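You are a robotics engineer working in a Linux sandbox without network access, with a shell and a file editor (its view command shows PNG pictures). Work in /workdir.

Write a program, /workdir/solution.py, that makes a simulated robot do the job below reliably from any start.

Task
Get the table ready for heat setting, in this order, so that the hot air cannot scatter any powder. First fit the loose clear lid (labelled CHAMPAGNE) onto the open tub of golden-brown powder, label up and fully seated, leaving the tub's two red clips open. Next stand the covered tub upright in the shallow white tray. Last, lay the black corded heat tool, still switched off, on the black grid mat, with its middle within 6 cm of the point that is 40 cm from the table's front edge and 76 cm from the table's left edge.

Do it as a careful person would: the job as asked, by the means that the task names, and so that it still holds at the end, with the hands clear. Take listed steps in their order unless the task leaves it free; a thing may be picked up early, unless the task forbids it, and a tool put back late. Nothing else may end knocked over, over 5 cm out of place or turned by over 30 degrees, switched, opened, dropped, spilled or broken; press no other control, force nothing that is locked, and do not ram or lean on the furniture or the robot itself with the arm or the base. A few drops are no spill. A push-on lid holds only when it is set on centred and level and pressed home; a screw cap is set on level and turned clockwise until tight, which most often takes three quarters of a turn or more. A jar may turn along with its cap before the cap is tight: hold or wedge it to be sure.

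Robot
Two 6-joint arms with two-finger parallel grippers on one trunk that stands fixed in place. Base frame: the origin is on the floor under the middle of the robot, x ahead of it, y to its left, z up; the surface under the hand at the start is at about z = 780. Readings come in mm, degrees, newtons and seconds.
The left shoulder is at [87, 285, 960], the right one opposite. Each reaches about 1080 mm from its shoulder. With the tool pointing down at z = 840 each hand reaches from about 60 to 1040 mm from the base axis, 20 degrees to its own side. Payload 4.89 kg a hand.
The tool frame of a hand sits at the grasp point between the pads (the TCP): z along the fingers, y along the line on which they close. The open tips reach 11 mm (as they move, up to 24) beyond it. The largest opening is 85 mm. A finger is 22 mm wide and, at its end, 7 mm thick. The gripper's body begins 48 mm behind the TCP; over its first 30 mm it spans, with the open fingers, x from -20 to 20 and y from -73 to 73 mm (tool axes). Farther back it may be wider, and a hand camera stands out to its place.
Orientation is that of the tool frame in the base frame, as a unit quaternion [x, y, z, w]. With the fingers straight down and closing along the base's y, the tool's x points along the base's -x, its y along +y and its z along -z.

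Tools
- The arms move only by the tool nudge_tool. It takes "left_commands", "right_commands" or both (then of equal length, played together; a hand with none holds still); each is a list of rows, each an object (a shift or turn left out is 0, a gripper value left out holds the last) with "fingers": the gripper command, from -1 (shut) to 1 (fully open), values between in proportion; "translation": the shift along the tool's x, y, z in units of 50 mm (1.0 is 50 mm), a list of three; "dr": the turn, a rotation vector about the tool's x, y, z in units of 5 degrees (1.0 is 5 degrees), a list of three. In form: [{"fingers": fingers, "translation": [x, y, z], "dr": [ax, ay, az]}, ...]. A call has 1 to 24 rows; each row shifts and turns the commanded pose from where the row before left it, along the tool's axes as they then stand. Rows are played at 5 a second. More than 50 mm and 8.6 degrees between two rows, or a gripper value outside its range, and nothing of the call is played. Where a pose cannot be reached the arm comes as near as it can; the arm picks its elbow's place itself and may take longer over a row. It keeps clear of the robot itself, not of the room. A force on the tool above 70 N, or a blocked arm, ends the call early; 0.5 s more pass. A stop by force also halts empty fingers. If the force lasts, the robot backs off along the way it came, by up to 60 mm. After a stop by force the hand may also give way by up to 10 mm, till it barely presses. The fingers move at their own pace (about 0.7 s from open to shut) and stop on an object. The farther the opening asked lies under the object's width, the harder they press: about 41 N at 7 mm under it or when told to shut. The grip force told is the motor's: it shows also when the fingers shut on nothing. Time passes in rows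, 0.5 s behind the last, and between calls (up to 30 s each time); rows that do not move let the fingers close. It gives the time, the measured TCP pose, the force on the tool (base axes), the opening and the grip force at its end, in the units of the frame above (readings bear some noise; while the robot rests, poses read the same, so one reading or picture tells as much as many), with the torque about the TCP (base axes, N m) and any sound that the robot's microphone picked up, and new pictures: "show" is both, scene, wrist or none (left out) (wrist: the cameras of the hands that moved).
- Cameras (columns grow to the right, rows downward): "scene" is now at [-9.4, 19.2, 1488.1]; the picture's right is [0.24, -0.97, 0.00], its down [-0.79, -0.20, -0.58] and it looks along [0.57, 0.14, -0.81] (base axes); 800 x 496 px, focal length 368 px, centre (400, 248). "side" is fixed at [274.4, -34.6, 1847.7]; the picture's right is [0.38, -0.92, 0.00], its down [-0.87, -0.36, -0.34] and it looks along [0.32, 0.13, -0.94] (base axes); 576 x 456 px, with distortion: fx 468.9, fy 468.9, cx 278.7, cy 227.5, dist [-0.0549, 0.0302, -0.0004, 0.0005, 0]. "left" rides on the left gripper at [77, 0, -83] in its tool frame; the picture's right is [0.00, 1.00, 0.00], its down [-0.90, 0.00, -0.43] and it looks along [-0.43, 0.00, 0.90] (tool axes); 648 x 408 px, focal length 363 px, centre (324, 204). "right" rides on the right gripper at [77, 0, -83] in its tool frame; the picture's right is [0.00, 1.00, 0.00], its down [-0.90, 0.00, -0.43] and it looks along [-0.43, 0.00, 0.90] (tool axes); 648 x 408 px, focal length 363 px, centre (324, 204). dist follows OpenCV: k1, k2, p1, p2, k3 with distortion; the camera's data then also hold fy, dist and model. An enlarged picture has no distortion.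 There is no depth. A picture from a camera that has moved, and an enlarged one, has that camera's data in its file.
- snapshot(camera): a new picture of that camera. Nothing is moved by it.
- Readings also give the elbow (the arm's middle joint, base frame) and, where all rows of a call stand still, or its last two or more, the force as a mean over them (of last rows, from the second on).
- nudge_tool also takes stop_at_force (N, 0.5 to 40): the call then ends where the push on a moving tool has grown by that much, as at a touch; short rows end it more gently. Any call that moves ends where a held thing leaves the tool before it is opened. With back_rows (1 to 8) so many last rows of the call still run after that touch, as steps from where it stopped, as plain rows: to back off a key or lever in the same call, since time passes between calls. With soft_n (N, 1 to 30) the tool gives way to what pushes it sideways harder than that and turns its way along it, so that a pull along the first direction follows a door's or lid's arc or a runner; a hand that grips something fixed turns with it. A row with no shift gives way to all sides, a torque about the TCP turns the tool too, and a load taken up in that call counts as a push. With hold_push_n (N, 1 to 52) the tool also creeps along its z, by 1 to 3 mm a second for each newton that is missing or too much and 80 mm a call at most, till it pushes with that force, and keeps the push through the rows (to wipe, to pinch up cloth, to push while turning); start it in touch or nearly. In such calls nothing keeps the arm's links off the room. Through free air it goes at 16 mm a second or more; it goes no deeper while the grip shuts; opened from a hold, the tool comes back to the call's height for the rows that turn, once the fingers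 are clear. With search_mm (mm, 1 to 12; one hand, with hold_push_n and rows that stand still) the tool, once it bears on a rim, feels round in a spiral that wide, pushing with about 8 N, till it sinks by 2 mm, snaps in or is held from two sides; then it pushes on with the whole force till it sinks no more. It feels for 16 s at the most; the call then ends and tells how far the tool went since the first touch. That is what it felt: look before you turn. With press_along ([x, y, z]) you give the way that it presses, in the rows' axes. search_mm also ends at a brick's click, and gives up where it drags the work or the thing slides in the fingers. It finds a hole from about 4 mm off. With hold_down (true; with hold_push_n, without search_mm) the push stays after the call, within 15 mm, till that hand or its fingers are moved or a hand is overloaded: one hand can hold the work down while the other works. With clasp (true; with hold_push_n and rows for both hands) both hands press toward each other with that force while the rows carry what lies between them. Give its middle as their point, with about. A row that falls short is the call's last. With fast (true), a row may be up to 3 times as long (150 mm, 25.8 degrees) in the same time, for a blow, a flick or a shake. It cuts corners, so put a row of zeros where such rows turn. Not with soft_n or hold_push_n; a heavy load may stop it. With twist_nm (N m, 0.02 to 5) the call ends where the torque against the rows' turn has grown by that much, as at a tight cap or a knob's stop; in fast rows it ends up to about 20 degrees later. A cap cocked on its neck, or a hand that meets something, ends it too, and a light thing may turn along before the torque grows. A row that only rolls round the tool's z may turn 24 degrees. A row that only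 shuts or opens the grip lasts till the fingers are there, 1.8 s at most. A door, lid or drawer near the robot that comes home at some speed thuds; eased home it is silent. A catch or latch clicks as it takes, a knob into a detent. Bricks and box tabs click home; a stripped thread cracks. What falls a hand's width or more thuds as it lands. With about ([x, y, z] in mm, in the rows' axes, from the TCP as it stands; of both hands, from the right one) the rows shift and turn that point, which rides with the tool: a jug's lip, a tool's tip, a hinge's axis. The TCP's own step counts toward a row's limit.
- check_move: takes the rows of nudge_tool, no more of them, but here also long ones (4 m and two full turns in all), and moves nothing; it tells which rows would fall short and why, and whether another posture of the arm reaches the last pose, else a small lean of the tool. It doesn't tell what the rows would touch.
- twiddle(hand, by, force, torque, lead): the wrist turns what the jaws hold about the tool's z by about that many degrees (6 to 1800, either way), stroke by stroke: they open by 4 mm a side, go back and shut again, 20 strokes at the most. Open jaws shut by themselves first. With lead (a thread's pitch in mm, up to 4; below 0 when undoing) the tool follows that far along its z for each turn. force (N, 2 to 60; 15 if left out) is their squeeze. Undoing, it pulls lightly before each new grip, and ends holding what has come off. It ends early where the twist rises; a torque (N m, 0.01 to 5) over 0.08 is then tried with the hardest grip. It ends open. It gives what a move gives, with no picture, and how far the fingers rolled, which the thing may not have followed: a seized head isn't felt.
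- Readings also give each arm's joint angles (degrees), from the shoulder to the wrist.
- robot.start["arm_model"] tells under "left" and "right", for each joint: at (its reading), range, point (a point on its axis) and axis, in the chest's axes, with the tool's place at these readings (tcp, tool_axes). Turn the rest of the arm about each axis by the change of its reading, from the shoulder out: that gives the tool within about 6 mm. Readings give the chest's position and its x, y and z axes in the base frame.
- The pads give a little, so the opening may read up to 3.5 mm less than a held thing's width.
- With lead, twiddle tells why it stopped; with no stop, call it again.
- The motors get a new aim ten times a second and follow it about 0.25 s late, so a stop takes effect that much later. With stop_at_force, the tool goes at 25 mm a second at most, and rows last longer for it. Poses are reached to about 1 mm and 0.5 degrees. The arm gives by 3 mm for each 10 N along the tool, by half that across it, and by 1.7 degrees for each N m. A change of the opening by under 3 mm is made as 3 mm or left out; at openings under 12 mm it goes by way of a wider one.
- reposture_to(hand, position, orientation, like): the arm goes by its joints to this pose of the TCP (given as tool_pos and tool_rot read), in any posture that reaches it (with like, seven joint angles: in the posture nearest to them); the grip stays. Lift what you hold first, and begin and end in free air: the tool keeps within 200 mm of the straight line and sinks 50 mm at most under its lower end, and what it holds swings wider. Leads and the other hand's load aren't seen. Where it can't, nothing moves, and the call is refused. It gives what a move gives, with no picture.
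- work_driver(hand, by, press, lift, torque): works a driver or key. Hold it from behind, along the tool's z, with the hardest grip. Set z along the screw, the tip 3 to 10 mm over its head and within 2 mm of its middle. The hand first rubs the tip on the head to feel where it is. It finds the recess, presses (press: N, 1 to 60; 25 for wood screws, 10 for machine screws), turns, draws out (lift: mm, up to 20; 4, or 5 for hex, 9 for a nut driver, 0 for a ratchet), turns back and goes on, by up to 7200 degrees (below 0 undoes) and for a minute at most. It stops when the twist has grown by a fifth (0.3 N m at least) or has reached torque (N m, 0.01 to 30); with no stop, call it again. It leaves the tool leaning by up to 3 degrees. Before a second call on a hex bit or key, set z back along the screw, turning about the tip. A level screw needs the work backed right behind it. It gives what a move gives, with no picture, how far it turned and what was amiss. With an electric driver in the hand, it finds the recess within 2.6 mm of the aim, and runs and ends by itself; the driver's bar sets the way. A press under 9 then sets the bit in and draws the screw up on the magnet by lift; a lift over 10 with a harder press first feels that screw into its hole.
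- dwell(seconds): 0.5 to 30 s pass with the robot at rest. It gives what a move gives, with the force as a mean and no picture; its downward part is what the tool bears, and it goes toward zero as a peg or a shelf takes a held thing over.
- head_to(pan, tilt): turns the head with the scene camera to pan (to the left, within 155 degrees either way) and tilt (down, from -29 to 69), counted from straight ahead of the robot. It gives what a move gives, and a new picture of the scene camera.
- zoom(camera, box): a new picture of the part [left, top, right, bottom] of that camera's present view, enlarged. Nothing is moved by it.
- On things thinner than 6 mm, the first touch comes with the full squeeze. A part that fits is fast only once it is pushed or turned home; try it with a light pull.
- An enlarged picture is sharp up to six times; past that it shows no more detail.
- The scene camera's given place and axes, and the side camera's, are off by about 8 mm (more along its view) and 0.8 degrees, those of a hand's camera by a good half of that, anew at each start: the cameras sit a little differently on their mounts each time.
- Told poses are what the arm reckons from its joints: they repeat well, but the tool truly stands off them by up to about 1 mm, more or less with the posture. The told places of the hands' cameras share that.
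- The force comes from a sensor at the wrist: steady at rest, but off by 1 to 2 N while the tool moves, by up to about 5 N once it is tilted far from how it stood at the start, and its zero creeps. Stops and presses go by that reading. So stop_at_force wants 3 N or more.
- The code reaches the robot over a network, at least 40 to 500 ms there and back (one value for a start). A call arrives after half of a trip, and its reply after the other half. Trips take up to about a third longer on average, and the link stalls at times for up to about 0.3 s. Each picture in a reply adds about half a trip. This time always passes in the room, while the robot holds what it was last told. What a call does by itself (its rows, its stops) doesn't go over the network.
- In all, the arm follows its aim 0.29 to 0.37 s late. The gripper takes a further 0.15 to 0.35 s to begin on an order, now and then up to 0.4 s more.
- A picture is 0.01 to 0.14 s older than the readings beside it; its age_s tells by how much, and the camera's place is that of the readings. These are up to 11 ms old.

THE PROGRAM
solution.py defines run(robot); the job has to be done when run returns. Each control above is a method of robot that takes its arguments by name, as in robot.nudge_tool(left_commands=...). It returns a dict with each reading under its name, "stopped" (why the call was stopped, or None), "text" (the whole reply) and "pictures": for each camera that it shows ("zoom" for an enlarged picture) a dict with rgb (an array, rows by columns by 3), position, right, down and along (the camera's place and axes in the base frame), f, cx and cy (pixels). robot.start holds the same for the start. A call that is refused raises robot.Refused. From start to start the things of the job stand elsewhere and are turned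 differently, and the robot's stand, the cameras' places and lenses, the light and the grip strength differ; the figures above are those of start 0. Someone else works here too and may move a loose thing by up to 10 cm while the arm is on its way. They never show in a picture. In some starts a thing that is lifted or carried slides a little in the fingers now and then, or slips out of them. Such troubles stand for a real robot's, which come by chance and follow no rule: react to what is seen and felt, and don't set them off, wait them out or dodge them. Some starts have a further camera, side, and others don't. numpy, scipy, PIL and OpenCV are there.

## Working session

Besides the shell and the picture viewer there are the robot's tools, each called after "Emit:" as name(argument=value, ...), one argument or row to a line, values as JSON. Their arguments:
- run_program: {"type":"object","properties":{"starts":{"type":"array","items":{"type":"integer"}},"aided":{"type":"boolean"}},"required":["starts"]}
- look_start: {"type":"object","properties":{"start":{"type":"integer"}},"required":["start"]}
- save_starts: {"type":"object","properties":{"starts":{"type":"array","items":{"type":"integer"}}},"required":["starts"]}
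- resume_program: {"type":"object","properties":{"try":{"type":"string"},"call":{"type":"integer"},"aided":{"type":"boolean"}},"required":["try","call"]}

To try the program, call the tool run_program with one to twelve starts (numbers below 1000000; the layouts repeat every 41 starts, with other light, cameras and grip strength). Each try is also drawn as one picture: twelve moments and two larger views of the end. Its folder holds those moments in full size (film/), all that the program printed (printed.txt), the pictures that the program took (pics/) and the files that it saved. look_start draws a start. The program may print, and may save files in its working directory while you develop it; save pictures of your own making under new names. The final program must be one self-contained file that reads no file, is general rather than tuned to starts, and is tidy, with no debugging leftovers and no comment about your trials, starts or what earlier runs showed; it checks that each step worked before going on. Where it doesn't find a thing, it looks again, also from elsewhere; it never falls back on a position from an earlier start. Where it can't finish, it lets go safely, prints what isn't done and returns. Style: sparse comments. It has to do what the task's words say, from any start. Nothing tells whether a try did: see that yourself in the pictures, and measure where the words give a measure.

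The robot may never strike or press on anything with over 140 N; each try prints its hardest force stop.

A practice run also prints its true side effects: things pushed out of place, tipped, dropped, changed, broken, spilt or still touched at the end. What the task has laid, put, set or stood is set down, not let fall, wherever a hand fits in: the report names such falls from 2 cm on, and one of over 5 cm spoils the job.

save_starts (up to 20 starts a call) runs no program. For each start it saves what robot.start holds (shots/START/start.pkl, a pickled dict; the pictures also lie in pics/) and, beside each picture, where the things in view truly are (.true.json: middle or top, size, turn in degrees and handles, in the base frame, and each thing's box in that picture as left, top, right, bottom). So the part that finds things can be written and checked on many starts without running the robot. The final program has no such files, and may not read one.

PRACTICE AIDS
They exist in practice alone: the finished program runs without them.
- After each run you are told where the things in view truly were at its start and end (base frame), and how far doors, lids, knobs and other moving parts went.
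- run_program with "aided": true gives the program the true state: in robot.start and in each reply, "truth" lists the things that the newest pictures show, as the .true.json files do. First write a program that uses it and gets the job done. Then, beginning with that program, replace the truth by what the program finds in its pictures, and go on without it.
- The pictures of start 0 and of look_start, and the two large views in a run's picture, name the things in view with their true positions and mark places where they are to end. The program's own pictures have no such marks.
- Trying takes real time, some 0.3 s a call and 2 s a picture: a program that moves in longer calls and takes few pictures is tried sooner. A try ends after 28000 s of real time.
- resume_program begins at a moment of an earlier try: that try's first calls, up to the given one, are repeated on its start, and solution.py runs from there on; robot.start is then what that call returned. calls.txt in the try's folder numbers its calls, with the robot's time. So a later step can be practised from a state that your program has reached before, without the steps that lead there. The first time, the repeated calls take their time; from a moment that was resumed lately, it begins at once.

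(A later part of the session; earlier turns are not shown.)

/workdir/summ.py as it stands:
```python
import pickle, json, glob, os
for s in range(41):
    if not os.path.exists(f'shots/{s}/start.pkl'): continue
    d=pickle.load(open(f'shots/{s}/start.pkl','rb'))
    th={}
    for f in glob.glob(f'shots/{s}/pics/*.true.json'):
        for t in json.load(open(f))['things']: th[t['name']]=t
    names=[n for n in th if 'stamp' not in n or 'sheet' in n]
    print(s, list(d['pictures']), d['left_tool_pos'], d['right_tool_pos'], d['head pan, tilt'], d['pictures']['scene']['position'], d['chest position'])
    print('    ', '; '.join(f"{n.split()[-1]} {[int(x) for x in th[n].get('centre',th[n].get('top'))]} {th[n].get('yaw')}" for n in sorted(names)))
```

```bash
cd /workdir; cat dev/dims.py; cat dev/ex4.py; cat dev/ex5.py; cat dev/mont.py dev/mont2.py; python3 summ.py | head -60
```

```text
import sys; sys.path.insert(0,'dev')
from vis import *
from scipy.optimize import minimize
from scipy.ndimage import map_coordinates
def rrect(a,b,r,n=160):
    t=np.linspace(0,1,n//4,endpoint=False)
    L=np.array([b-r,np.pi*r/2,a-r]); s=(t+.5/len(t))*L.sum()
    ang=np.clip((s-L[0])/r,0,np.pi/2)
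    N=np.stack([np.cos(ang),np.sin(ang)],1)
    P=np.stack([a-r-np.maximum(s-L[0]-L[1],0),np.minimum(s,L[0])],1)+r*N
    sg=np.array([[1,1],[-1,1],[-1,-1],[1,-1]])
    return (P[None]*sg[:,None]).reshape(-1,2),(N[None]*sg[:,None]).reshape(-1,2)
def cam(pic,d,dl):
    Rt=d['pose'][1]; q=dict(pic); q['position']=pic['position']+Rt@dl[:3]
    Rr=Rot.from_rotvec(np.radians(Rt@dl[3:6])).as_matrix()
    for k in('right','down','along'): q[k]=Rr@pic[k]
    return q
def resp(img,pic,pose,line,w,sign):
    a,b,r,z=line; P,N=rrect(a,b,r)
    A=np.radians(pose[3]); M=np.array([[np.cos(A),np.sin(A)],[-np.sin(A),np.cos(A)]])
    v=[]
    for o in(-w,0,w):
        Q=(P+o*N)@M+pose[:2]; u=project(pic,np.c_[Q,np.full(len(Q),pose[2]+z)])
        v.append(map_coordinates(img,[u[:,1],u[:,0]],order=1,mode='nearest'))
    return np.tanh(sign*(v[1]-(v[0]+v[2])/2)/0.25).mean()
def prep(pic,s): return cv2.GaussianBlur(np.log(pic['rgb'][...,1:].astype(np.float32).mean(2)+25),(0,0),s)
def cem(f,x,sd,it=25,n=60):
    rng=np.random.default_rng(0); x=np.array(x,float); sd=np.array(sd,float)
    for i in range(it):
        X=x+sd*rng.standard_normal((n*(4 if i<3 else 1),len(x))); X[0]=x; v=np.array([f(y) for y in X]); o=np.argsort(-v)[:8]
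        x=X[o[0]]; sd=sd*0.85
    return x
if __name__=='__main__':
  for s in map(int,sys.argv[1:]):
    th=things(s); lid=th['champagne tub lid']; tub=th['champagne powder tub']
    V=[(n,)+rp(f'010_start{s}',n) for n in 'lidA lidB lidC lidD lidE tubA tubB tubC tubD'.split()]
    pl=np.array(lid['centre'][:2]+[792,25.]); pt=np.array(tub['centre'][:2]+[828,tub['yaw']+90])
    def total(x,imgs,w):
        dl=x[:6]; a=pl+[x[6],x[7],0,x[8]]; b=pt+[x[9],x[10],0,x[11]]; t=0
        for (n,pic,d),im in zip(V,imgs):
            q=cam(pic,d,dl)
            if n[0]=='l': t+=resp(im,q,a,x[12:16],w*1.5,-1)+resp(im,q,a,x[16:20],w*1.3,1)
            else: t+=2*resp(im,q,b,x[20:24],w*1.3,1)
        return t
    x=np.r_[np.zeros(12),52,35,13,-1.5, 45,28.5,8,-2, 50,33,11,0]
    im=[prep(v[1],1.2) for v in V]
    x[:6]=cem(lambda y: total(np.r_[y,x[6:]],im,1.4),x[:6],[3,3,3,.3,.3,.3],n=100)
    im=[prep(v[1],0.7) for v in V]
    x=minimize(lambda y:-total(y,im,1.0),x,method='Powell',options=dict(maxiter=8,xtol=1e-2),bounds=None).x if 0 else x
    sc=np.r_[1,1,1,.25,.25,.25,np.ones(18)]*0.5
    r=minimize(lambda y:-total(x+y*sc,im,1.0),np.zeros(24),method='BFGS',options=dict(eps=0.05,maxiter=60)); x=x+r.x*sc
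    np.set_printoptions(precision=2,suppress=True,linewidth=200)
    print(s,round(-r.fun,2),x[:6],x[6:12],x[12:16],x[16:20],x[20:])
def run(robot):
    L, R = Arm(robot, 'left'), Arm(robot, 'right')
    t = truth(robot.start, 'heat tool'); goal = np.array(truth(robot.start, 'glass mat')['top'])
    off = goal - [740, 245, 786]
    def inventory(tag):
        R.move((off + [780, -290, 1000], attitude(0, -15)))
        r = R.snap(tag)
        return {t['name']: (t['centre'], t.get('yaw')) for t in r['truth'] if 'centre' in t}
    c = np.array(t['centre']); tail = t['yaw']
    L.move(([450, 650, 1050], attitude(0)))
    before = inventory('i0')
    turn = wrap(-75 - tail)
    yaw = min((wrap(tail), wrap(tail + 180)), key=lambda a: max(abs(a - 10), abs(a + turn - 40)))
    print('tail', tail, 'turn', turn, 'yaw', yaw)
    n = 4
    p0 = R.aim[0]
    R.move(*[(p0 + (np.array([c[0], c[1], 950]) - p0) * k / n, attitude(yaw * k / n)) for k in range(1, n + 1)])
    R.grip(70)
    R.move(([c[0], c[1], 814], attitude(yaw)), step=25)
    R.grip(0)
    R.shift(UP * 50, step=15)
    mid = np.array([min(c[0], 700), c[1], 1150])
    R.move((mid, attitude(yaw)), step=25)
    R.snap('a', 'side')
    end = np.array([690, 0, 1150]); p0 = R.aim[0]
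    R.move(*[(p0 + (end - p0) * k / n, attitude(yaw + turn * k / n)) for k in range(1, n + 1)], step=25, turn=6)
    R.snap('b', 'side')
    R.move(([goal[0] - 10, 10, 835], R.aim[1]), step=20)
    R.shift(-UP * 25, step=3, stop_at_force=4)
    R.grip(70)
    R.shift(UP * 120)
    R.move(([500, -350, 1050], R.aim[1]))
    t = truth(R.snap('c', 'side'), 'heat tool'); print(t)
    c = np.array(t['centre']); yaw = wrap(t['yaw'], 180)
    L.move(([c[0], c[1], 950], attitude(yaw)))
    L.grip(70)
    L.move(([c[0], c[1], 820], attitude(yaw)), step=25)
    L.grip(0)
    L.shift(UP * 20, step=15)
    L.move(([c[0] - 20, c[1] + 60, 1150], attitude(yaw)), step=25)
    L.move(([goal[0], goal[1] - 30, 1150], attitude(yaw)), step=25)
    L.snap('c2', 'side')
    L.move(([goal[0], goal[1], 835], attitude(yaw)), step=20)
    L.dwell()
    L.shift(-UP * 25, step=3, stop_at_force=4)
    L.grip(70)
    L.shift(UP * 150)
    L.move(([450, 650, 1050], L.aim[1]))
    L.snap('d', 'side')
    after = inventory('i1')
    for k in after:
        if k in before and after[k][1] is not None and before[k][1] is not None:
            builtins.print(k, round(np.linalg.norm(np.subtract(after[k][0], before[k][0]))), round(wrap(after[k][1] - before[k][1])), end='; ')
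AX = np.array([-0.43, 0, 0.903]); CAM = np.array([77, 0, -83.])
def run(robot):
    L, R = Arm(robot, 'left'), Arm(robot, 'right')
    goal = np.array(truth(robot.start, 'glass mat')['top']); off = goal - [740, 245, 786]
    def look(A, P, yaw, lean, d, name):
        Rm = attitude(yaw, lean)
        A.move((np.array(P) - Rm @ AX * d - Rm @ CAM, Rm)); return A.snap(name)
    R.move(([450, -600, 1100], attitude(0)))
    L.move(([430, 800, 1120], attitude(90, -10))); L.snap('corner')
    robot.head_to(pan=0, tilt=48); r = L.snap('scene', 'scene')
    lid = off + [520, 0, 786]
    L.move(([500, 300, 1100], attitude(0, -15))); L.snap('front')
    tray = truth(robot.start, 'powder catch tray'); tub = truth(robot.start, 'champagne powder tub'); tool = truth(robot.start, 'heat tool')
    look(L, tray['centre'], wrap(tray['yaw'], 180), 0, 330, 'tray')
    look(L, lid, 115, 0, 330, 'lidA')
    look(L, lid, 25, -25, 220, 'lidD')
    look(L, lid, -65, 0, 210, 'lidB')
    look(L, lid, 25, 20, 220, 'lidE')
    L.move((lid + [0, 0, 45], attitude(25))); L.snap('lidC')
    L.shift(UP * 100)
    c = np.array(tub['centre']); y = wrap(tub['yaw'] + 90, 180)
    look(L, c, 0, 0, 330, 'tubA')
    look(L, c, wrap(y + 90, 180), 0, 220, 'tubB')
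    look(L, c, y, 20, 240, 'tubD')
    L.move((c + [0, 0, 65], attitude(y))); L.snap('tubC')
    L.shift(UP * 60)
    L.move((lid + [0, 0, 120], attitude(25)), (lid + [0, 0, 40], attitude(25)))
    r = L.snap('lidF'); t = truth(r, 'champagne tub lid')
    if t and np.linalg.norm(np.subtract(t['centre'], lid)) > 3: builtins.print('lid moved', t); return
    L.shift(-UP * 40, step=3, stop_at_force=4)
    L.shift(UP * 7); L.grip(68); L.shift(UP * 30, step=10); L.snap('held')
    L.shift(UP * 60)
    for z in (140, 100, 70, 50):
        L.move((c + [0, 0, z], attitude(y))); L.snap(f'over{z}')
    look(R, tool['centre'], 0, 0, 330, 'toolA')
    R.move((np.array(tool['centre']) + [0, 0, 110], attitude(wrap(tool['yaw'], 180)))); R.snap('toolB')
import sys, pickle, cv2, numpy as np, glob
run=sys.argv[1]
run=glob.glob(f'runs/{run}*')[0]
def L(n):
    if n.endswith('.png'): im=cv2.imread(f'{run}/{n}')
    else:
        d=pickle.load(open(f'{run}/{n}.pkl','rb')); im=list(d['pictures'].values())[0]['rgb'][:,:,::-1].copy()
    im=cv2.resize(im,(648,408)) if im.shape[:2]!=(408,648) else im
    cv2.putText(im,n,(5,15),0,0.5,(0,255,255),1); return im
ims=[L(n) for n in sys.argv[2:]]
if len(ims)%2: ims.append(ims[0]*0)
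cv2.imwrite('v/m.png',np.vstack([np.hstack(ims[i:i+2]) for i in range(0,len(ims),2)]))
import sys, pickle, cv2, numpy as np, glob
# usage: mont2.py 'runprefix' name name ...   one row per run
rows=[]
for run in sorted(glob.glob(f'runs/{sys.argv[1]}*')):
    ims=[]
    for n in sys.argv[2:]:
        d=pickle.load(open(f'{run}/{n}.pkl','rb')); im=list(d['pictures'].values())[0]['rgb'][:,:,::-1].copy()
        im=cv2.resize(im,(480,380)); cv2.putText(im,run[5:]+' '+n,(5,15),0,0.5,(0,255,255),1); ims.append(im)
    rows.append(np.hstack(ims))
cv2.imwrite('v/m.png',np.vstack(rows))
0 ['scene', 'right', 'left', 'side'] [673.3, 407.0, 1020.1] [653.6, -160.9, 1027.6] [14.1, 54.2] [  -9.4   19.2 1488.1] [0.1, 0.0, 960.1]
     tub [871, 128, 807] -154.0; sheet [758, 467, 786] -66.0; mat [740, 245, 786] -90.0; tool [522, -269, 805] -117.0; switch [521, -272, 835] None; tray [488, 383, 791] 116.0; spoon [650, -185, 787] 82.0
1 ['scene', 'right', 'left', 'side'] [592.0, 316.9, 1105.4] [633.4, -195.5, 1063.4] [-1.9, 47.8] [  -0.    -2.9 1497.4] [-0.1, -0.1, 960.0]
     tub [1064, 140, 807] -50.0; lid [570, 0, 786] -65.0; lid [895, -185, 793] -86.0; pad [895, -185, 787] -86.0; sheet [808, 467, 786] -66.0; brush [685, -360, 785] -88.0; mat [790, 245, 786] -90.0; tool [796, -352, 805] -97.0; switch [795, -355, 835] None; block [885, -290, 789] -87.0; tray [486, 410, 791] 167.0; spoon [700, -185, 787] 82.0
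2 ['scene', 'right', 'left', 'side'] [545.3, 330.5, 1088.3] [538.3, -154.7, 1077.0] [2.3, 50.7] [  -3.     3.4 1493.1] [0.1, -0.2, 959.9]
     card [715, 585, 780] None; tub [729, 179, 807] 64.0; lid [570, 0, 786] -65.0; sheet [808, 467, 786] -66.0; brush [685, -360, 785] -88.0; mat [790, 245, 786] -90.0; tool [910, -479, 805] 17.0; clip [707, 133, 822] None; tray [541, 496, 791] -3.0; spoon [700, -185, 787] 82.0; clip [752, 226, 816] None
3 ['scene', 'right', 'left', 'side'] [543.8, 277.2, 1064.1] [511.9, -226.4, 1113.9] [-2.5, 50.7] [  -3.    -3.6 1493.1] [-0.0, 0.1, 960.1]
     card [665, 585, 780] None; tub [955, 132, 807] -68.0; lid [520, 0, 786] -65.0; sheet [758, 467, 786] -66.0; brush [635, -360, 785] -88.0; panel [869, 383, 787] None; sticker [842, 368, 788] -90.0; mat [740, 245, 786] -90.0; panel [871, 381, 787] None; tool [579, -472, 805] 94.0; switch [579, -469, 835] None; tray [488, 235, 791] 135.0; spoon [650, -185, 787] 82.0
4 ['scene', 'right', 'left', 'side'] [519.5, 471.1, 1026.7] [551.0, -102.7, 1101.6] [10.6, 43.1] [   2.9   16.7 1504.7] [0.1, -0.1, 960.0]
     card [665, 585, 780] None; tub [840, 302, 807] -92.0; lid [520, 0, 786] -65.0; sheet [758, 467, 786] -66.0; mat [740, 245, 786] -90.0; tool [521, -318, 805] 94.0; switch [521, -315, 835] None; tray [440, 509, 791] 154.0; spoon [650, -185, 787] 82.0; lid [770, 585, 793] -85.0; pad [770, 585, 787] -85.0
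5 ['scene', 'right', 'left', 'side'] [652.6, 353.5, 1041.2] [547.8, -118.9, 1055.1] [17.9, 38.6] [   3.6   29.  1511.8] [-0.1, 0.1, 960.1]
     tub [784, 35, 807] -156.0; lid [570, 50, 786] -65.0; sheet [808, 517, 786] -66.0; brush [685, -310, 785] -88.0; sticker [892, 418, 788] -90.0; mat [790, 295, 786] -90.0; tool [843, -354, 805] -8.0; tray [474, 381, 791] -36.0; spoon [700, -135, 787] 82.0; clip [736, 14, 816] None
6 ['scene', 'right', 'left', 'side'] [557.9, 223.1, 1075.3] [661.6, -249.9, 1076.8] [-14.3, 53.6] [  -8.7  -19.6 1489. ] [0.2, -0.1, 960.2]
     tub [818, 61, 807] 96.0; lid [520, 0, 786] -65.0; lid [845, -185, 793] -86.0; pad [845, -185, 787] -86.0; brush [635, -360, 785] -88.0; mat [740, 245, 786] -90.0; tool [743, -343, 805] -101.0; switch [742, -346, 835] None; clip [823, 10, 822] None; block [835, -290, 789] -87.0; tray [424, 195, 791] -113.0; spoon [650, -185, 787] 82.0; clip [813, 113, 816] None; block [915, -290, 786] -96.0
7 ['scene', 'right', 'left', 'side'] [561.9, 293.6, 1069.0] [609.2, -251.7, 1033.3] [-18.3, 57.1] [ -14.2  -23.7 1484.2] [0.1, -0.0, 959.9]
     tub [937, 183, 807] 72.0; lid [470, -50, 786] -65.0; lid [795, -235, 793] -86.0; pad [795, -235, 787] -86.0; sheet [708, 417, 786] -66.0; brush [585, -410, 785] -88.0; mat [690, 195, 786] -90.0; tool [779, -522, 805] -127.0; block [785, -340, 789] -87.0; tray [377, 203, 791] -63.0; spoon [600, -235, 787] 82.0
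8 ['scene', 'right', 'left', 'side'] [628.7, 395.8, 1084.3] [548.9, -114.4, 1125.7] [6.2, 43.1] [   3.9    9.8 1504.7] [0.1, -0.0, 960.1]
     card [665, 585, 780] None; tub [998, 122, 807] 96.0; lid [520, 0, 786] -65.0; sheet [758, 467, 786] -66.0; sticker [842, 368, 788] -90.0; mat [740, 245, 786] -90.0; tool [823, -495, 805] 37.0; tray [431, 500, 791] 132.0; spoon [650, -185, 787] 82.0; lid [770, 585, 793] -85.0
9 ['scene', 'right', 'left', 'side'] [598.6, 342.2, 1100.0] [549.3, -113.2, 1045.0] [21.1, 32.7] [   5.5   35.4 1521.8] [0.1, -0.1, 960.1]
     card [715, 585, 780] None; tub [1032, 137, 807] 121.0; lid [570, 0, 786] -65.0; lid [895, -185, 793] -86.0; sheet [808, 467, 786] -66.0; brush [685, -360, 785] -88.0; mat [790, 245, 786] -90.0; tool [769, -225, 805] 91.0; switch [769, -222, 835] None; tray [570, 527, 791] 121.0; spoon [700, -185, 787] 82.0
10 ['scene', 'right', 'left', 'side'] [576.2, 388.9, 1032.5] [632.7, -187.2, 1046.9] [0.4, 40.7] [6.5000e+00 7.0000e-01 1.5085e+03] [-0.1, -0.1, 960.1]
     card [715, 585, 780] None; tub [755, 95, 807] 8.0; lid [570, 0, 786] -65.0; sheet [808, 467, 786] -66.0; brush [685, -360, 785] -88.0; mat [790, 245, 786] -90.0; tool [567, -328, 805] -76.0; switch [568, -331, 835] None; clip [705, 88, 822] None; tray [542, 330, 791] 173.0; spoon [700, -185, 787] 82.0
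11 ['scene', 'right', 'left', 'side'] [631.8, 385.1, 1089.7] [537.0, -162.8, 1026.0] [-7.4, 54.5] [  -8.   -10.1 1487.7] [0.1, -0.0, 959.9]
     card [665, 535, 780] None; tub [835, 171, 807] -14.0; lid [520, -50, 786] -65.0; sheet [758, 417, 786] -66.0; mat [740, 195, 786] -90.0; tool [546, -305, 805] 87.0; switch [546, -302, 835] None; tray [457, 316, 791] 82.0; spoon [650, -235, 787] 82.0; lid [770, 535, 793] -85.0
12 ['scene', 'right', 'left', 'side'] [521.2, 408.9, 1014.0] [559.6, -22.9, 1074.4] [17.3, 58.0] [ -15.    22.2 1483.1] [-0.0, -0.0, 960.0]
     card [615, 635, 780] None; tub [623, 140, 807] -138.0; lid [470, 50, 786] -65.0; sheet [708, 517, 786] -66.0; sticker [792, 418, 788] -90.0; mat [690, 295, 786] -90.0; tool [456, -170, 805] 81.0; switch [457, -167, 835] None; clip [661, 174, 822] None; tray [416, 443, 791] -139.0; spoon [600, -135, 787] 82.0; clip [584, 105, 816] None
13 ['scene', 'right', 'left', 'side'] [575.9, 336.3, 1013.3] [472.4, -45.9, 1100.8] [19.1, 44.2] [-1.5000e+00  2.9300e+01  1.5028e+03] [0.3, 0.2, 959.9]
     card [665, 635, 780] None; tub [828, 185, 807] -21.0; lid [520, 50, 786] -65.0; sheet [758, 517, 786] -66.0; panel [869, 433, 787] None; sticker [842, 418, 788] -90.0; mat [740, 295, 786] -90.0; panel [871, 431, 787] None; tool [725, -251, 805] -82.0; clip [781, 203, 822] None; tray [448, 405, 791] -72.0; spoon [650, -135, 787] 82.0
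14 ['scene', 'right', 'left', 'side'] [696.0, 394.7, 1015.9] [530.1, -181.2, 1032.7] [-2.7, 45.9] [   1.8   -4.  1500.3] [-0.1, 0.2, 959.9]
     card [665, 535, 780] None; tub [750, -23, 807] 85.0; sheet [758, 417, 786] -66.0; mat [740, 195, 786] -90.0; tool [556, -404, 805] -103.0; tray [486, 405, 791] -118.0; spoon [650, -235, 787] 82.0; lid [770, 535, 793] -85.0
15 ['scene', 'right', 'left', 'side'] [506.2, 240.9, 1107.9] [511.8, -228.3, 1103.6] [6.6, 47.0] [2.0000e-01 1.0000e+01 1.4985e+03] [0.0, 0.0, 959.9]
     tub [1026, 171, 807] -6.0; lid [520, -50, 786] -65.0; sheet [758, 417, 786] -66.0; brush [635, -410, 785] -88.0; mat [740, 195, 786] -90.0; tool [712, -449, 805] 74.0; switch [713, -446, 835] None; tray [445, 298, 791] -33.0; spoon [650, -235, 787] 82.0
16 ['scene', 'right', 'left', 'side'] [480.6, 288.4, 1117.2] [538.0, -156.6, 1040.9] [3.6, 45.7] [   1.9    5.6 1500.5] [-0.1, 0.0, 959.9]
     lid [895, -135, 793] -93.0; tub [746, 169, 807] 10.0; lid [470, 50, 786] -65.0; lid [795, -135, 793] -86.0; pad [795, -135, 787] -86.0; brush [585, -310, 785] -88.0; mat [690, 295, 786] -90.0; tool [767, -414, 805] 54.0; switch [768, -412, 835] None; clip [696, 160, 822] None; block [785, -240, 789] -87.0; tray [383, 490, 791] 66.0; spoon [600, -135, 787] 82.0; block [865, -240, 786] -96.0
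17 ['scene', 'right', 'left', 'side'] [572.8, 325.3, 1101.0] [604.7, -181.5, 1012.8] [-2.4, 51.1] [  -3.6   -3.4 1492.5] [-0.2, 0.1, 959.9]
     tub [924, 232, 807] 91.0; lid [470, -50, 786] -65.0; lid [795, -235, 793] -86.0; pad [795, -235, 787] -86.0; brush [585, -410, 785] -88.0; mat [690, 195, 786] -90.0; tool [673, -322, 805] -85.0; switch [673, -325, 835] None; block [785, -340, 789] -87.0; tray [414, 174, 791] -38.0; spoon [600, -235, 787] 82.0
18 ['scene', 'right', 'left', 'side'] [640.3, 367.5, 1025.2] [531.6, -177.1, 1070.8] [1.1, 47.6] [2.0000e-01 1.6000e+00 1.4976e+03] [0.1, 0.1, 960.0]
     card [715, 635, 780] None; tub [1005, 166, 807] 76.0; lid [570, 50, 786] -65.0; sheet [808, 517, 786] -66.0; brush [685, -310, 785] -88.0; panel [919, 433, 787] None; sticker [892, 418, 788] -90.0; mat [790, 295, 786] -90.0; panel [921, 431, 787] None; tool [838, -374, 805] -5.0; tray [490, 279, 791] 26.0; spoon [700, -135, 787] 82.0
19 ['scene', 'right', 'left', 'side'] [635.7, 375.0, 1106.7] [540.7, -148.4, 1109.2] [8.7, 56.9] [ -11.1   11.6 1484.5] [-0.0, 0.0, 960.1]
     tub [880, 60, 807] -117.0; lid [520, 50, 786] -65.0; sheet [758, 517, 786] -66.0; brush [635, -310, 785] -88.0; panel [869, 433, 787] None; sticker [842, 418, 788] -90.0; mat [740, 295, 786] -90.0; tool [747, -243, 805] 90.0; switch [747, -240, 835] None; tray [444, 421, 791] 26.0; spoon [650, -135, 787] 82.0
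20 ['scene', 'right', 'left', 'side'] [535.9, 307.2, 1031.9] [548.4, -115.7, 1077.9] [7.4, 39.9] [   6.4   12.  1509.7] [-0.1, -0.1, 960.1]
     card [665, 585, 780] None; tub [1029, 175, 807] 5.0; lid [520, 0, 786] -65.0; lid [845, -185, 793] -86.0; pad [845, -185, 787] -86.0; sheet [758, 467, 786] -66.0; brush [635, -360, 785] -88.0; panel [869, 383, 787] None; sticker [842, 368, 788] -90.0; mat [740, 245, 786] -90.0; panel [871, 381, 787] None; tool [743, -487, 805] 108.0; tray [449, 496, 791] 88.0; spoon [650, -185, 787] 82.0
21 ['scene', 'right', 'left', 'side'] [522.9, 427.4, 1054.4] [543.1, -138.1, 1061.4] [13.5, 53.4] [  -8.3   18.7 1489.2] [0.1, -0.1, 960.1]
     card [715, 635, 780] None; tub [720, 169, 807] 99.0; lid [570, 50, 786] -65.0; brush [685, -310, 785] -88.0; mat [790, 295, 786] -90.0; tool [775, -251, 805] -82.0; switch [776, -254, 835] None; clip [728, 119, 822] None; tray [464, 381, 791] -106.0; spoon [700, -135, 787] 82.0; clip [712, 221, 816] None
22 ['scene', 'right', 'left', 'side'] [575.0, 174.2, 1078.4] [574.5, -302.2, 1091.8] [2.2, 49.7] [  -1.9    3.2 1494.6] [0.0, -0.2, 959.9]
     tub [927, -117, 807] 77.0; lid [570, -50, 786] -65.0; lid [895, -235, 793] -86.0; pad [895, -235, 787] -86.0; sheet [808, 417, 786] -66.0; brush [685, -410, 785] -88.0; mat [790, 195, 786] -90.0; tool [775, -351, 805] -82.0; switch [775, -354, 835] None; block [885, -340, 789] -87.0; tray [548, 169, 791] -8.0; spoon [700, -235, 787] 82.0
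23 ['scene', 'right', 'left', 'side'] [662.7, 392.9, 1055.3] [554.7, -218.6, 1026.6] [0.3, 60.4] [-1.4600e+01  5.0000e-01  1.4799e+03] [-0.0, -0.1, 959.9]
     card [665, 585, 780] None; tub [681, 47, 807] -65.0; lid [520, 0, 786] -65.0; sheet [758, 467, 786] -66.0; brush [635, -360, 785] -88.0; sticker [842, 368, 788] -90.0; mat [740, 245, 786] -90.0; tool [836, -508, 805] -78.0; tray [475, 381, 791] 63.0; spoon [650, -185, 787] 82.0
24 ['scene', 'right', 'left', 'side'] [638.1, 309.0, 1124.7] [536.6, -160.6, 1118.8] [-2.4, 61.3] [ -15.9   -3.  1478.9] [0.0, -0.1, 960.1]
     tub [699, 293, 807] -25.0; lid [470, -50, 786] -65.0; sheet [708, 417, 786] -66.0; sticker [792, 318, 788] -90.0; mat [690, 195, 786] -90.0; tool [742, -564, 805] -10.0; clip [653, 314, 822] None; tray [371, 358, 791] 117.0; spoon [600, -235, 787] 82.0; clip [747, 271, 816] None
25 ['scene', 'right', 'left', 'side'] [571.4, 381.7, 1011.1] [665.5, -235.0, 1041.6] [-11.1, 56.9] [ -11.6  -14.6 1484.5] [-0.0, -0.2, 960.0]
     tub [948, 300, 807] 21.0; lid [795, -185, 793] -86.0; pad [795, -185, 787] -86.0; sheet [708, 467, 786] -66.0; mat [690, 245, 786] -90.0; tool [668, -345, 805] -87.0; switch [668, -348, 835] None; block [785, -290, 789] -87.0; tray [432, 170, 791] -4.0; spoon [600, -185, 787] 82.0
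26 ['scene', 'right', 'left', 'side'] [690.7, 299.8, 1046.1] [502.0, -247.8, 1040.8] [-10.9, 54.7] [  -9.   -14.8 1487.4] [-0.1, -0.2, 959.8]
     tub [983, 16, 807] -4.0; sheet [758, 417, 786] -66.0; panel [869, 333, 787] None; sticker [842, 318, 788] -90.0; mat [740, 195, 786] -90.0; panel [871, 331, 787] None; tool [842, -524, 805] 24.0; tray [414, 154, 791] -67.0; spoon [650, -235, 787] 82.0
27 ['scene', 'right', 'left', 'side'] [572.1, 369.3, 1081.1] [548.5, -115.6, 1068.0] [2.6, 45.7] [   2.     4.  1500.6] [0.0, -0.0, 959.9]
     card [715, 535, 780] None; tub [821, 286, 807] 143.0; lid [570, -50, 786] -65.0; sheet [808, 417, 786] -66.0; mat [790, 195, 786] -90.0; tool [607, -301, 805] 87.0; switch [607, -298, 835] None; clip [862, 255, 823] None; tray [491, 440, 791] -13.0; spoon [700, -235, 787] 82.0; clip [779, 317, 816] None
28 ['scene', 'right', 'left', 'side'] [524.5, 196.5, 1113.6] [623.2, -295.2, 1109.1] [-16.9, 55.7] [ -12.1  -22.4 1486. ] [0.1, -0.0, 960.0]
     tub [656, 53, 807] 149.0; lid [470, 0, 786] -65.0; lid [795, -185, 793] -86.0; pad [795, -185, 787] -86.0; brush [585, -360, 785] -88.0; mat [690, 245, 786] -90.0; tool [735, -465, 805] -19.0; switch [738, -466, 835] None; clip [700, 27, 822] None; block [785, -290, 789] -87.0; tray [378, 182, 791] 98.0; spoon [600, -185, 787] 82.0; clip [611, 80, 816] None; block [865, -290, 786] -96.0
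29 ['scene', 'right', 'left', 'side'] [595.9, 410.6, 1007.1] [551.5, -96.4, 1041.4] [14.6, 54.6] [  -9.9   19.8 1487.6] [0.0, -0.2, 959.9]
     card [715, 585, 780] None; tub [1054, 267, 807] -37.0; lid [570, 0, 786] -65.0; sheet [808, 467, 786] -66.0; mat [790, 245, 786] -90.0; tool [533, -345, 805] 179.0; switch [530, -345, 835] None; tray [537, 463, 791] -16.0; spoon [700, -185, 787] 82.0; lid [820, 585, 793] -85.0Exception ignored on flushing sys.stdout:
BrokenPipeError: [Errno 32] Broken pipe
```

View /workdir/start0/pics/000_scene.png

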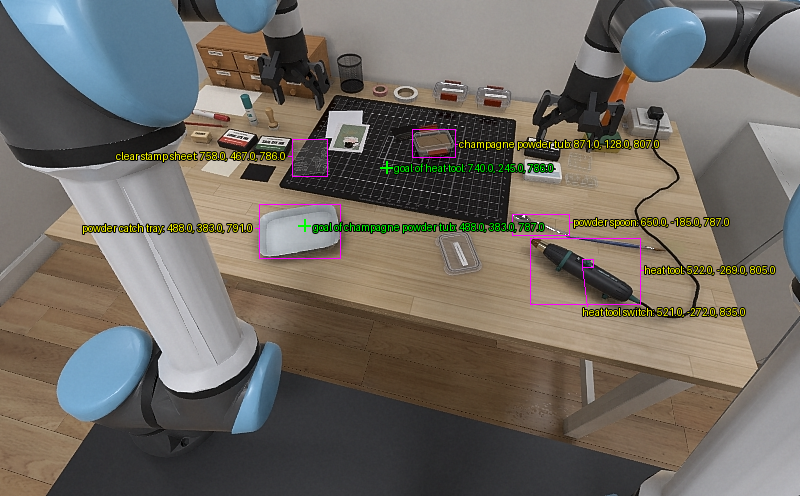

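```bash
cd /workdir; python3 dev/mont2.py 010 scene corner front tray; ls runs; ls runs/010_start2
```

```text
004_start0
005_start0
006_start0
007_start0
008_start3
008_start7
008_start8
009_start24
009_start3
009_start7
010_start2
010_start27
010_start34
010_start5
calls.txt
corner.pkl
film
film.png
front.pkl
held.pkl
lidA.pkl
lidB.pkl
lidC.pkl
lidD.pkl
lidE.pkl
lidF.pkl
log.txt
over100.pkl
over140.pkl
over50.pkl
over70.pkl
pics
printed.txt
scene.pkl
solution.py
toolA.pkl
toolB.pkl
tray.pkl
tubA.pkl
tubB.pkl
tubC.pkl
tubD.pkl
```

View /workdir/v/m.png

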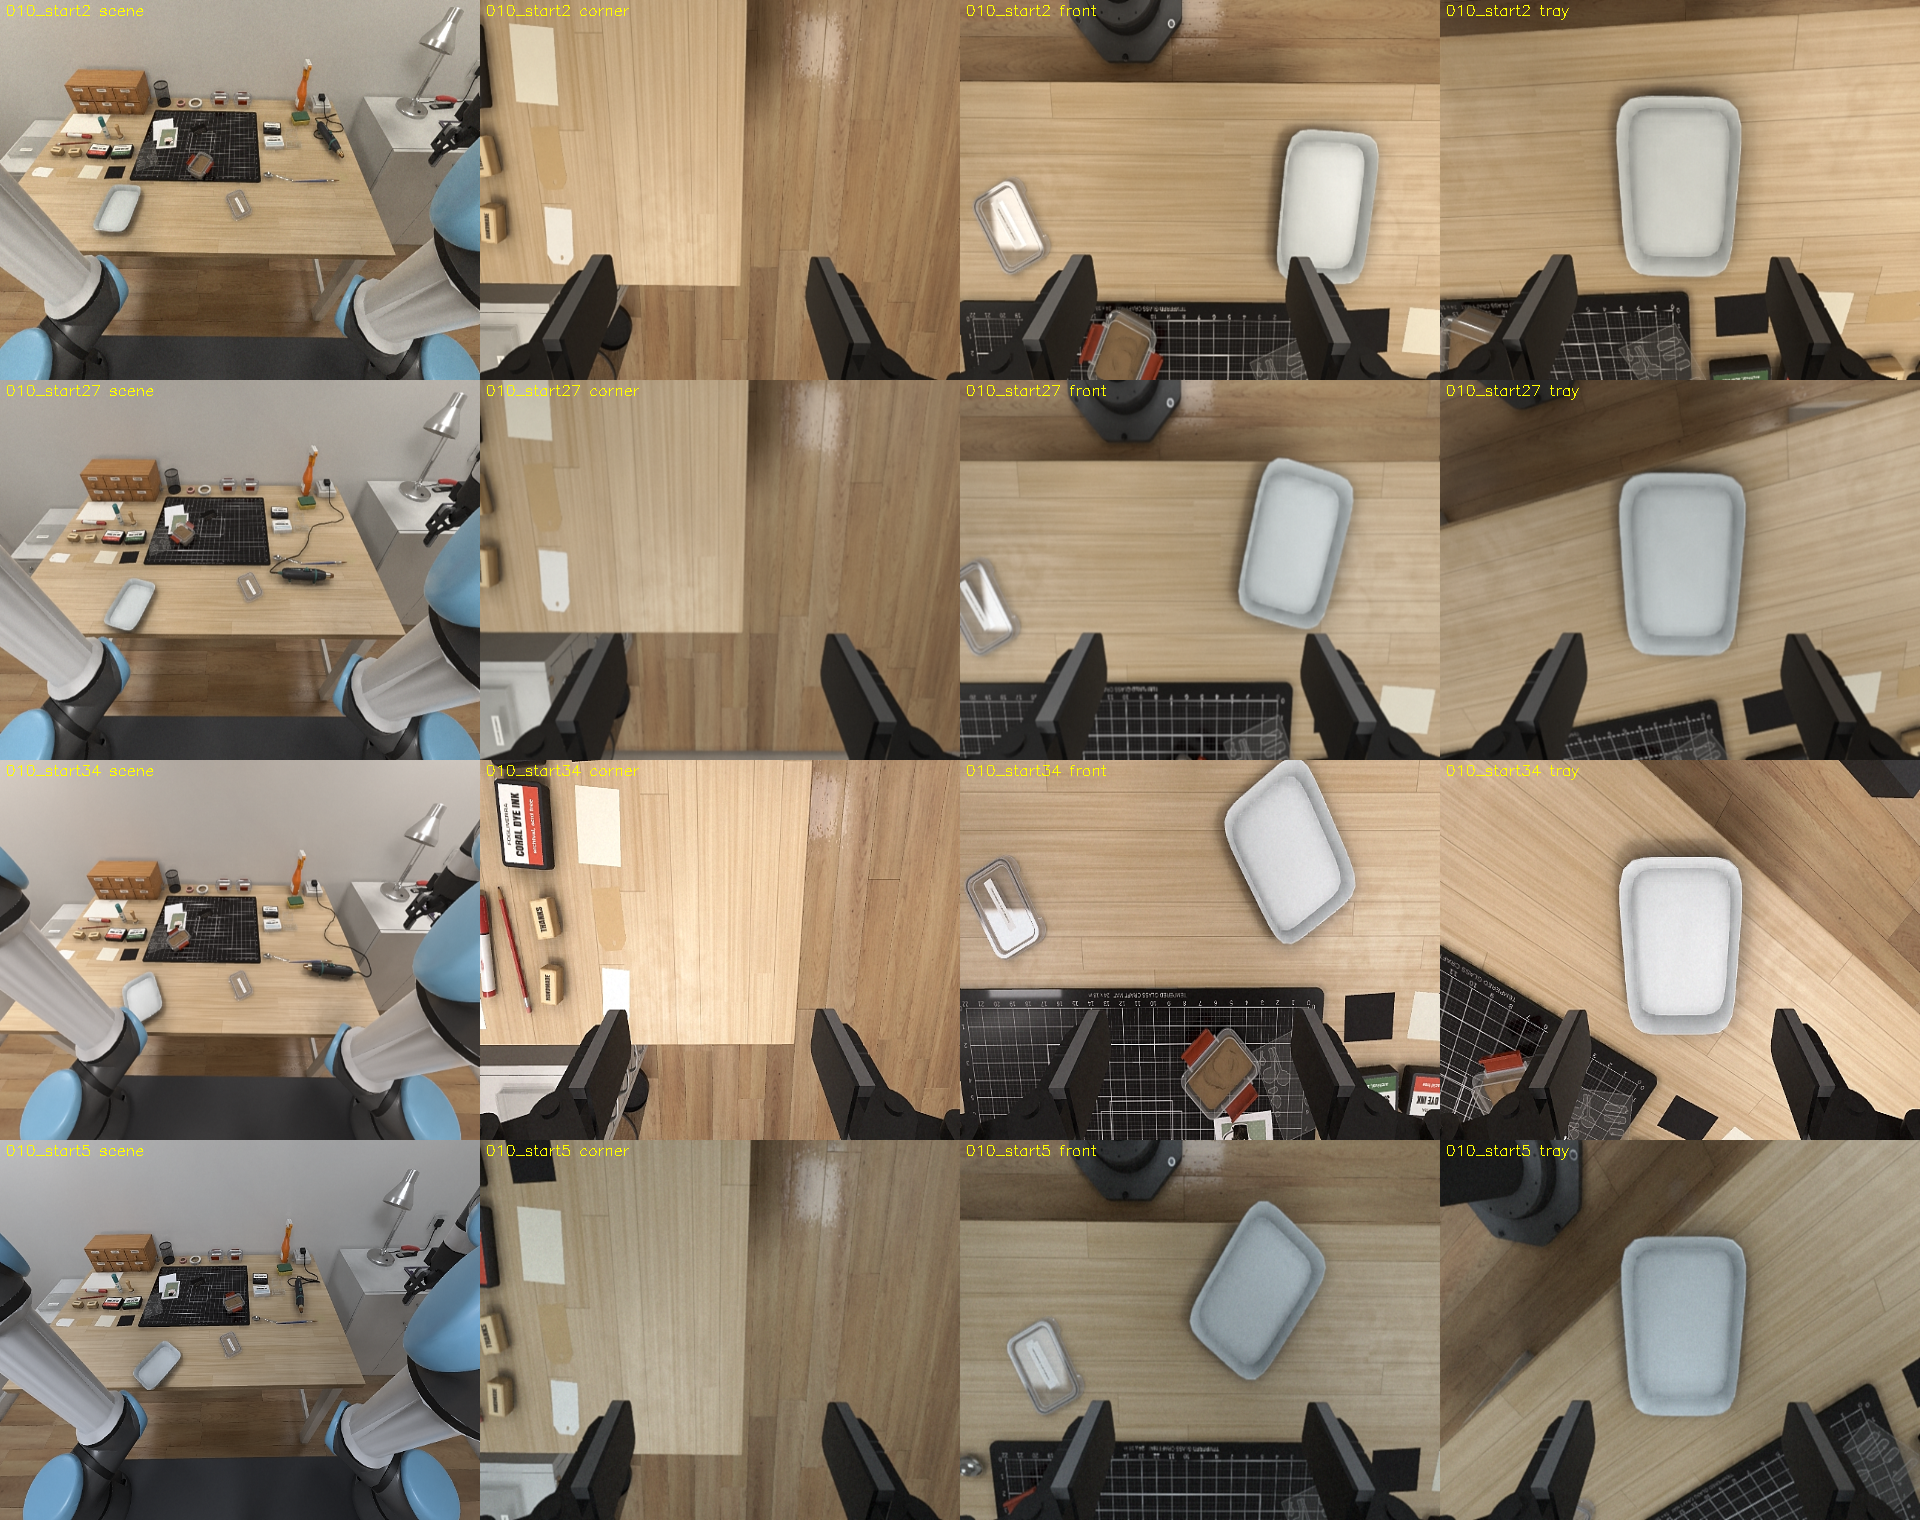

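```bash
cd /workdir; python3 dev/mont2.py 010 tubA tubC over70 toolA
```

```text
(no output)
```

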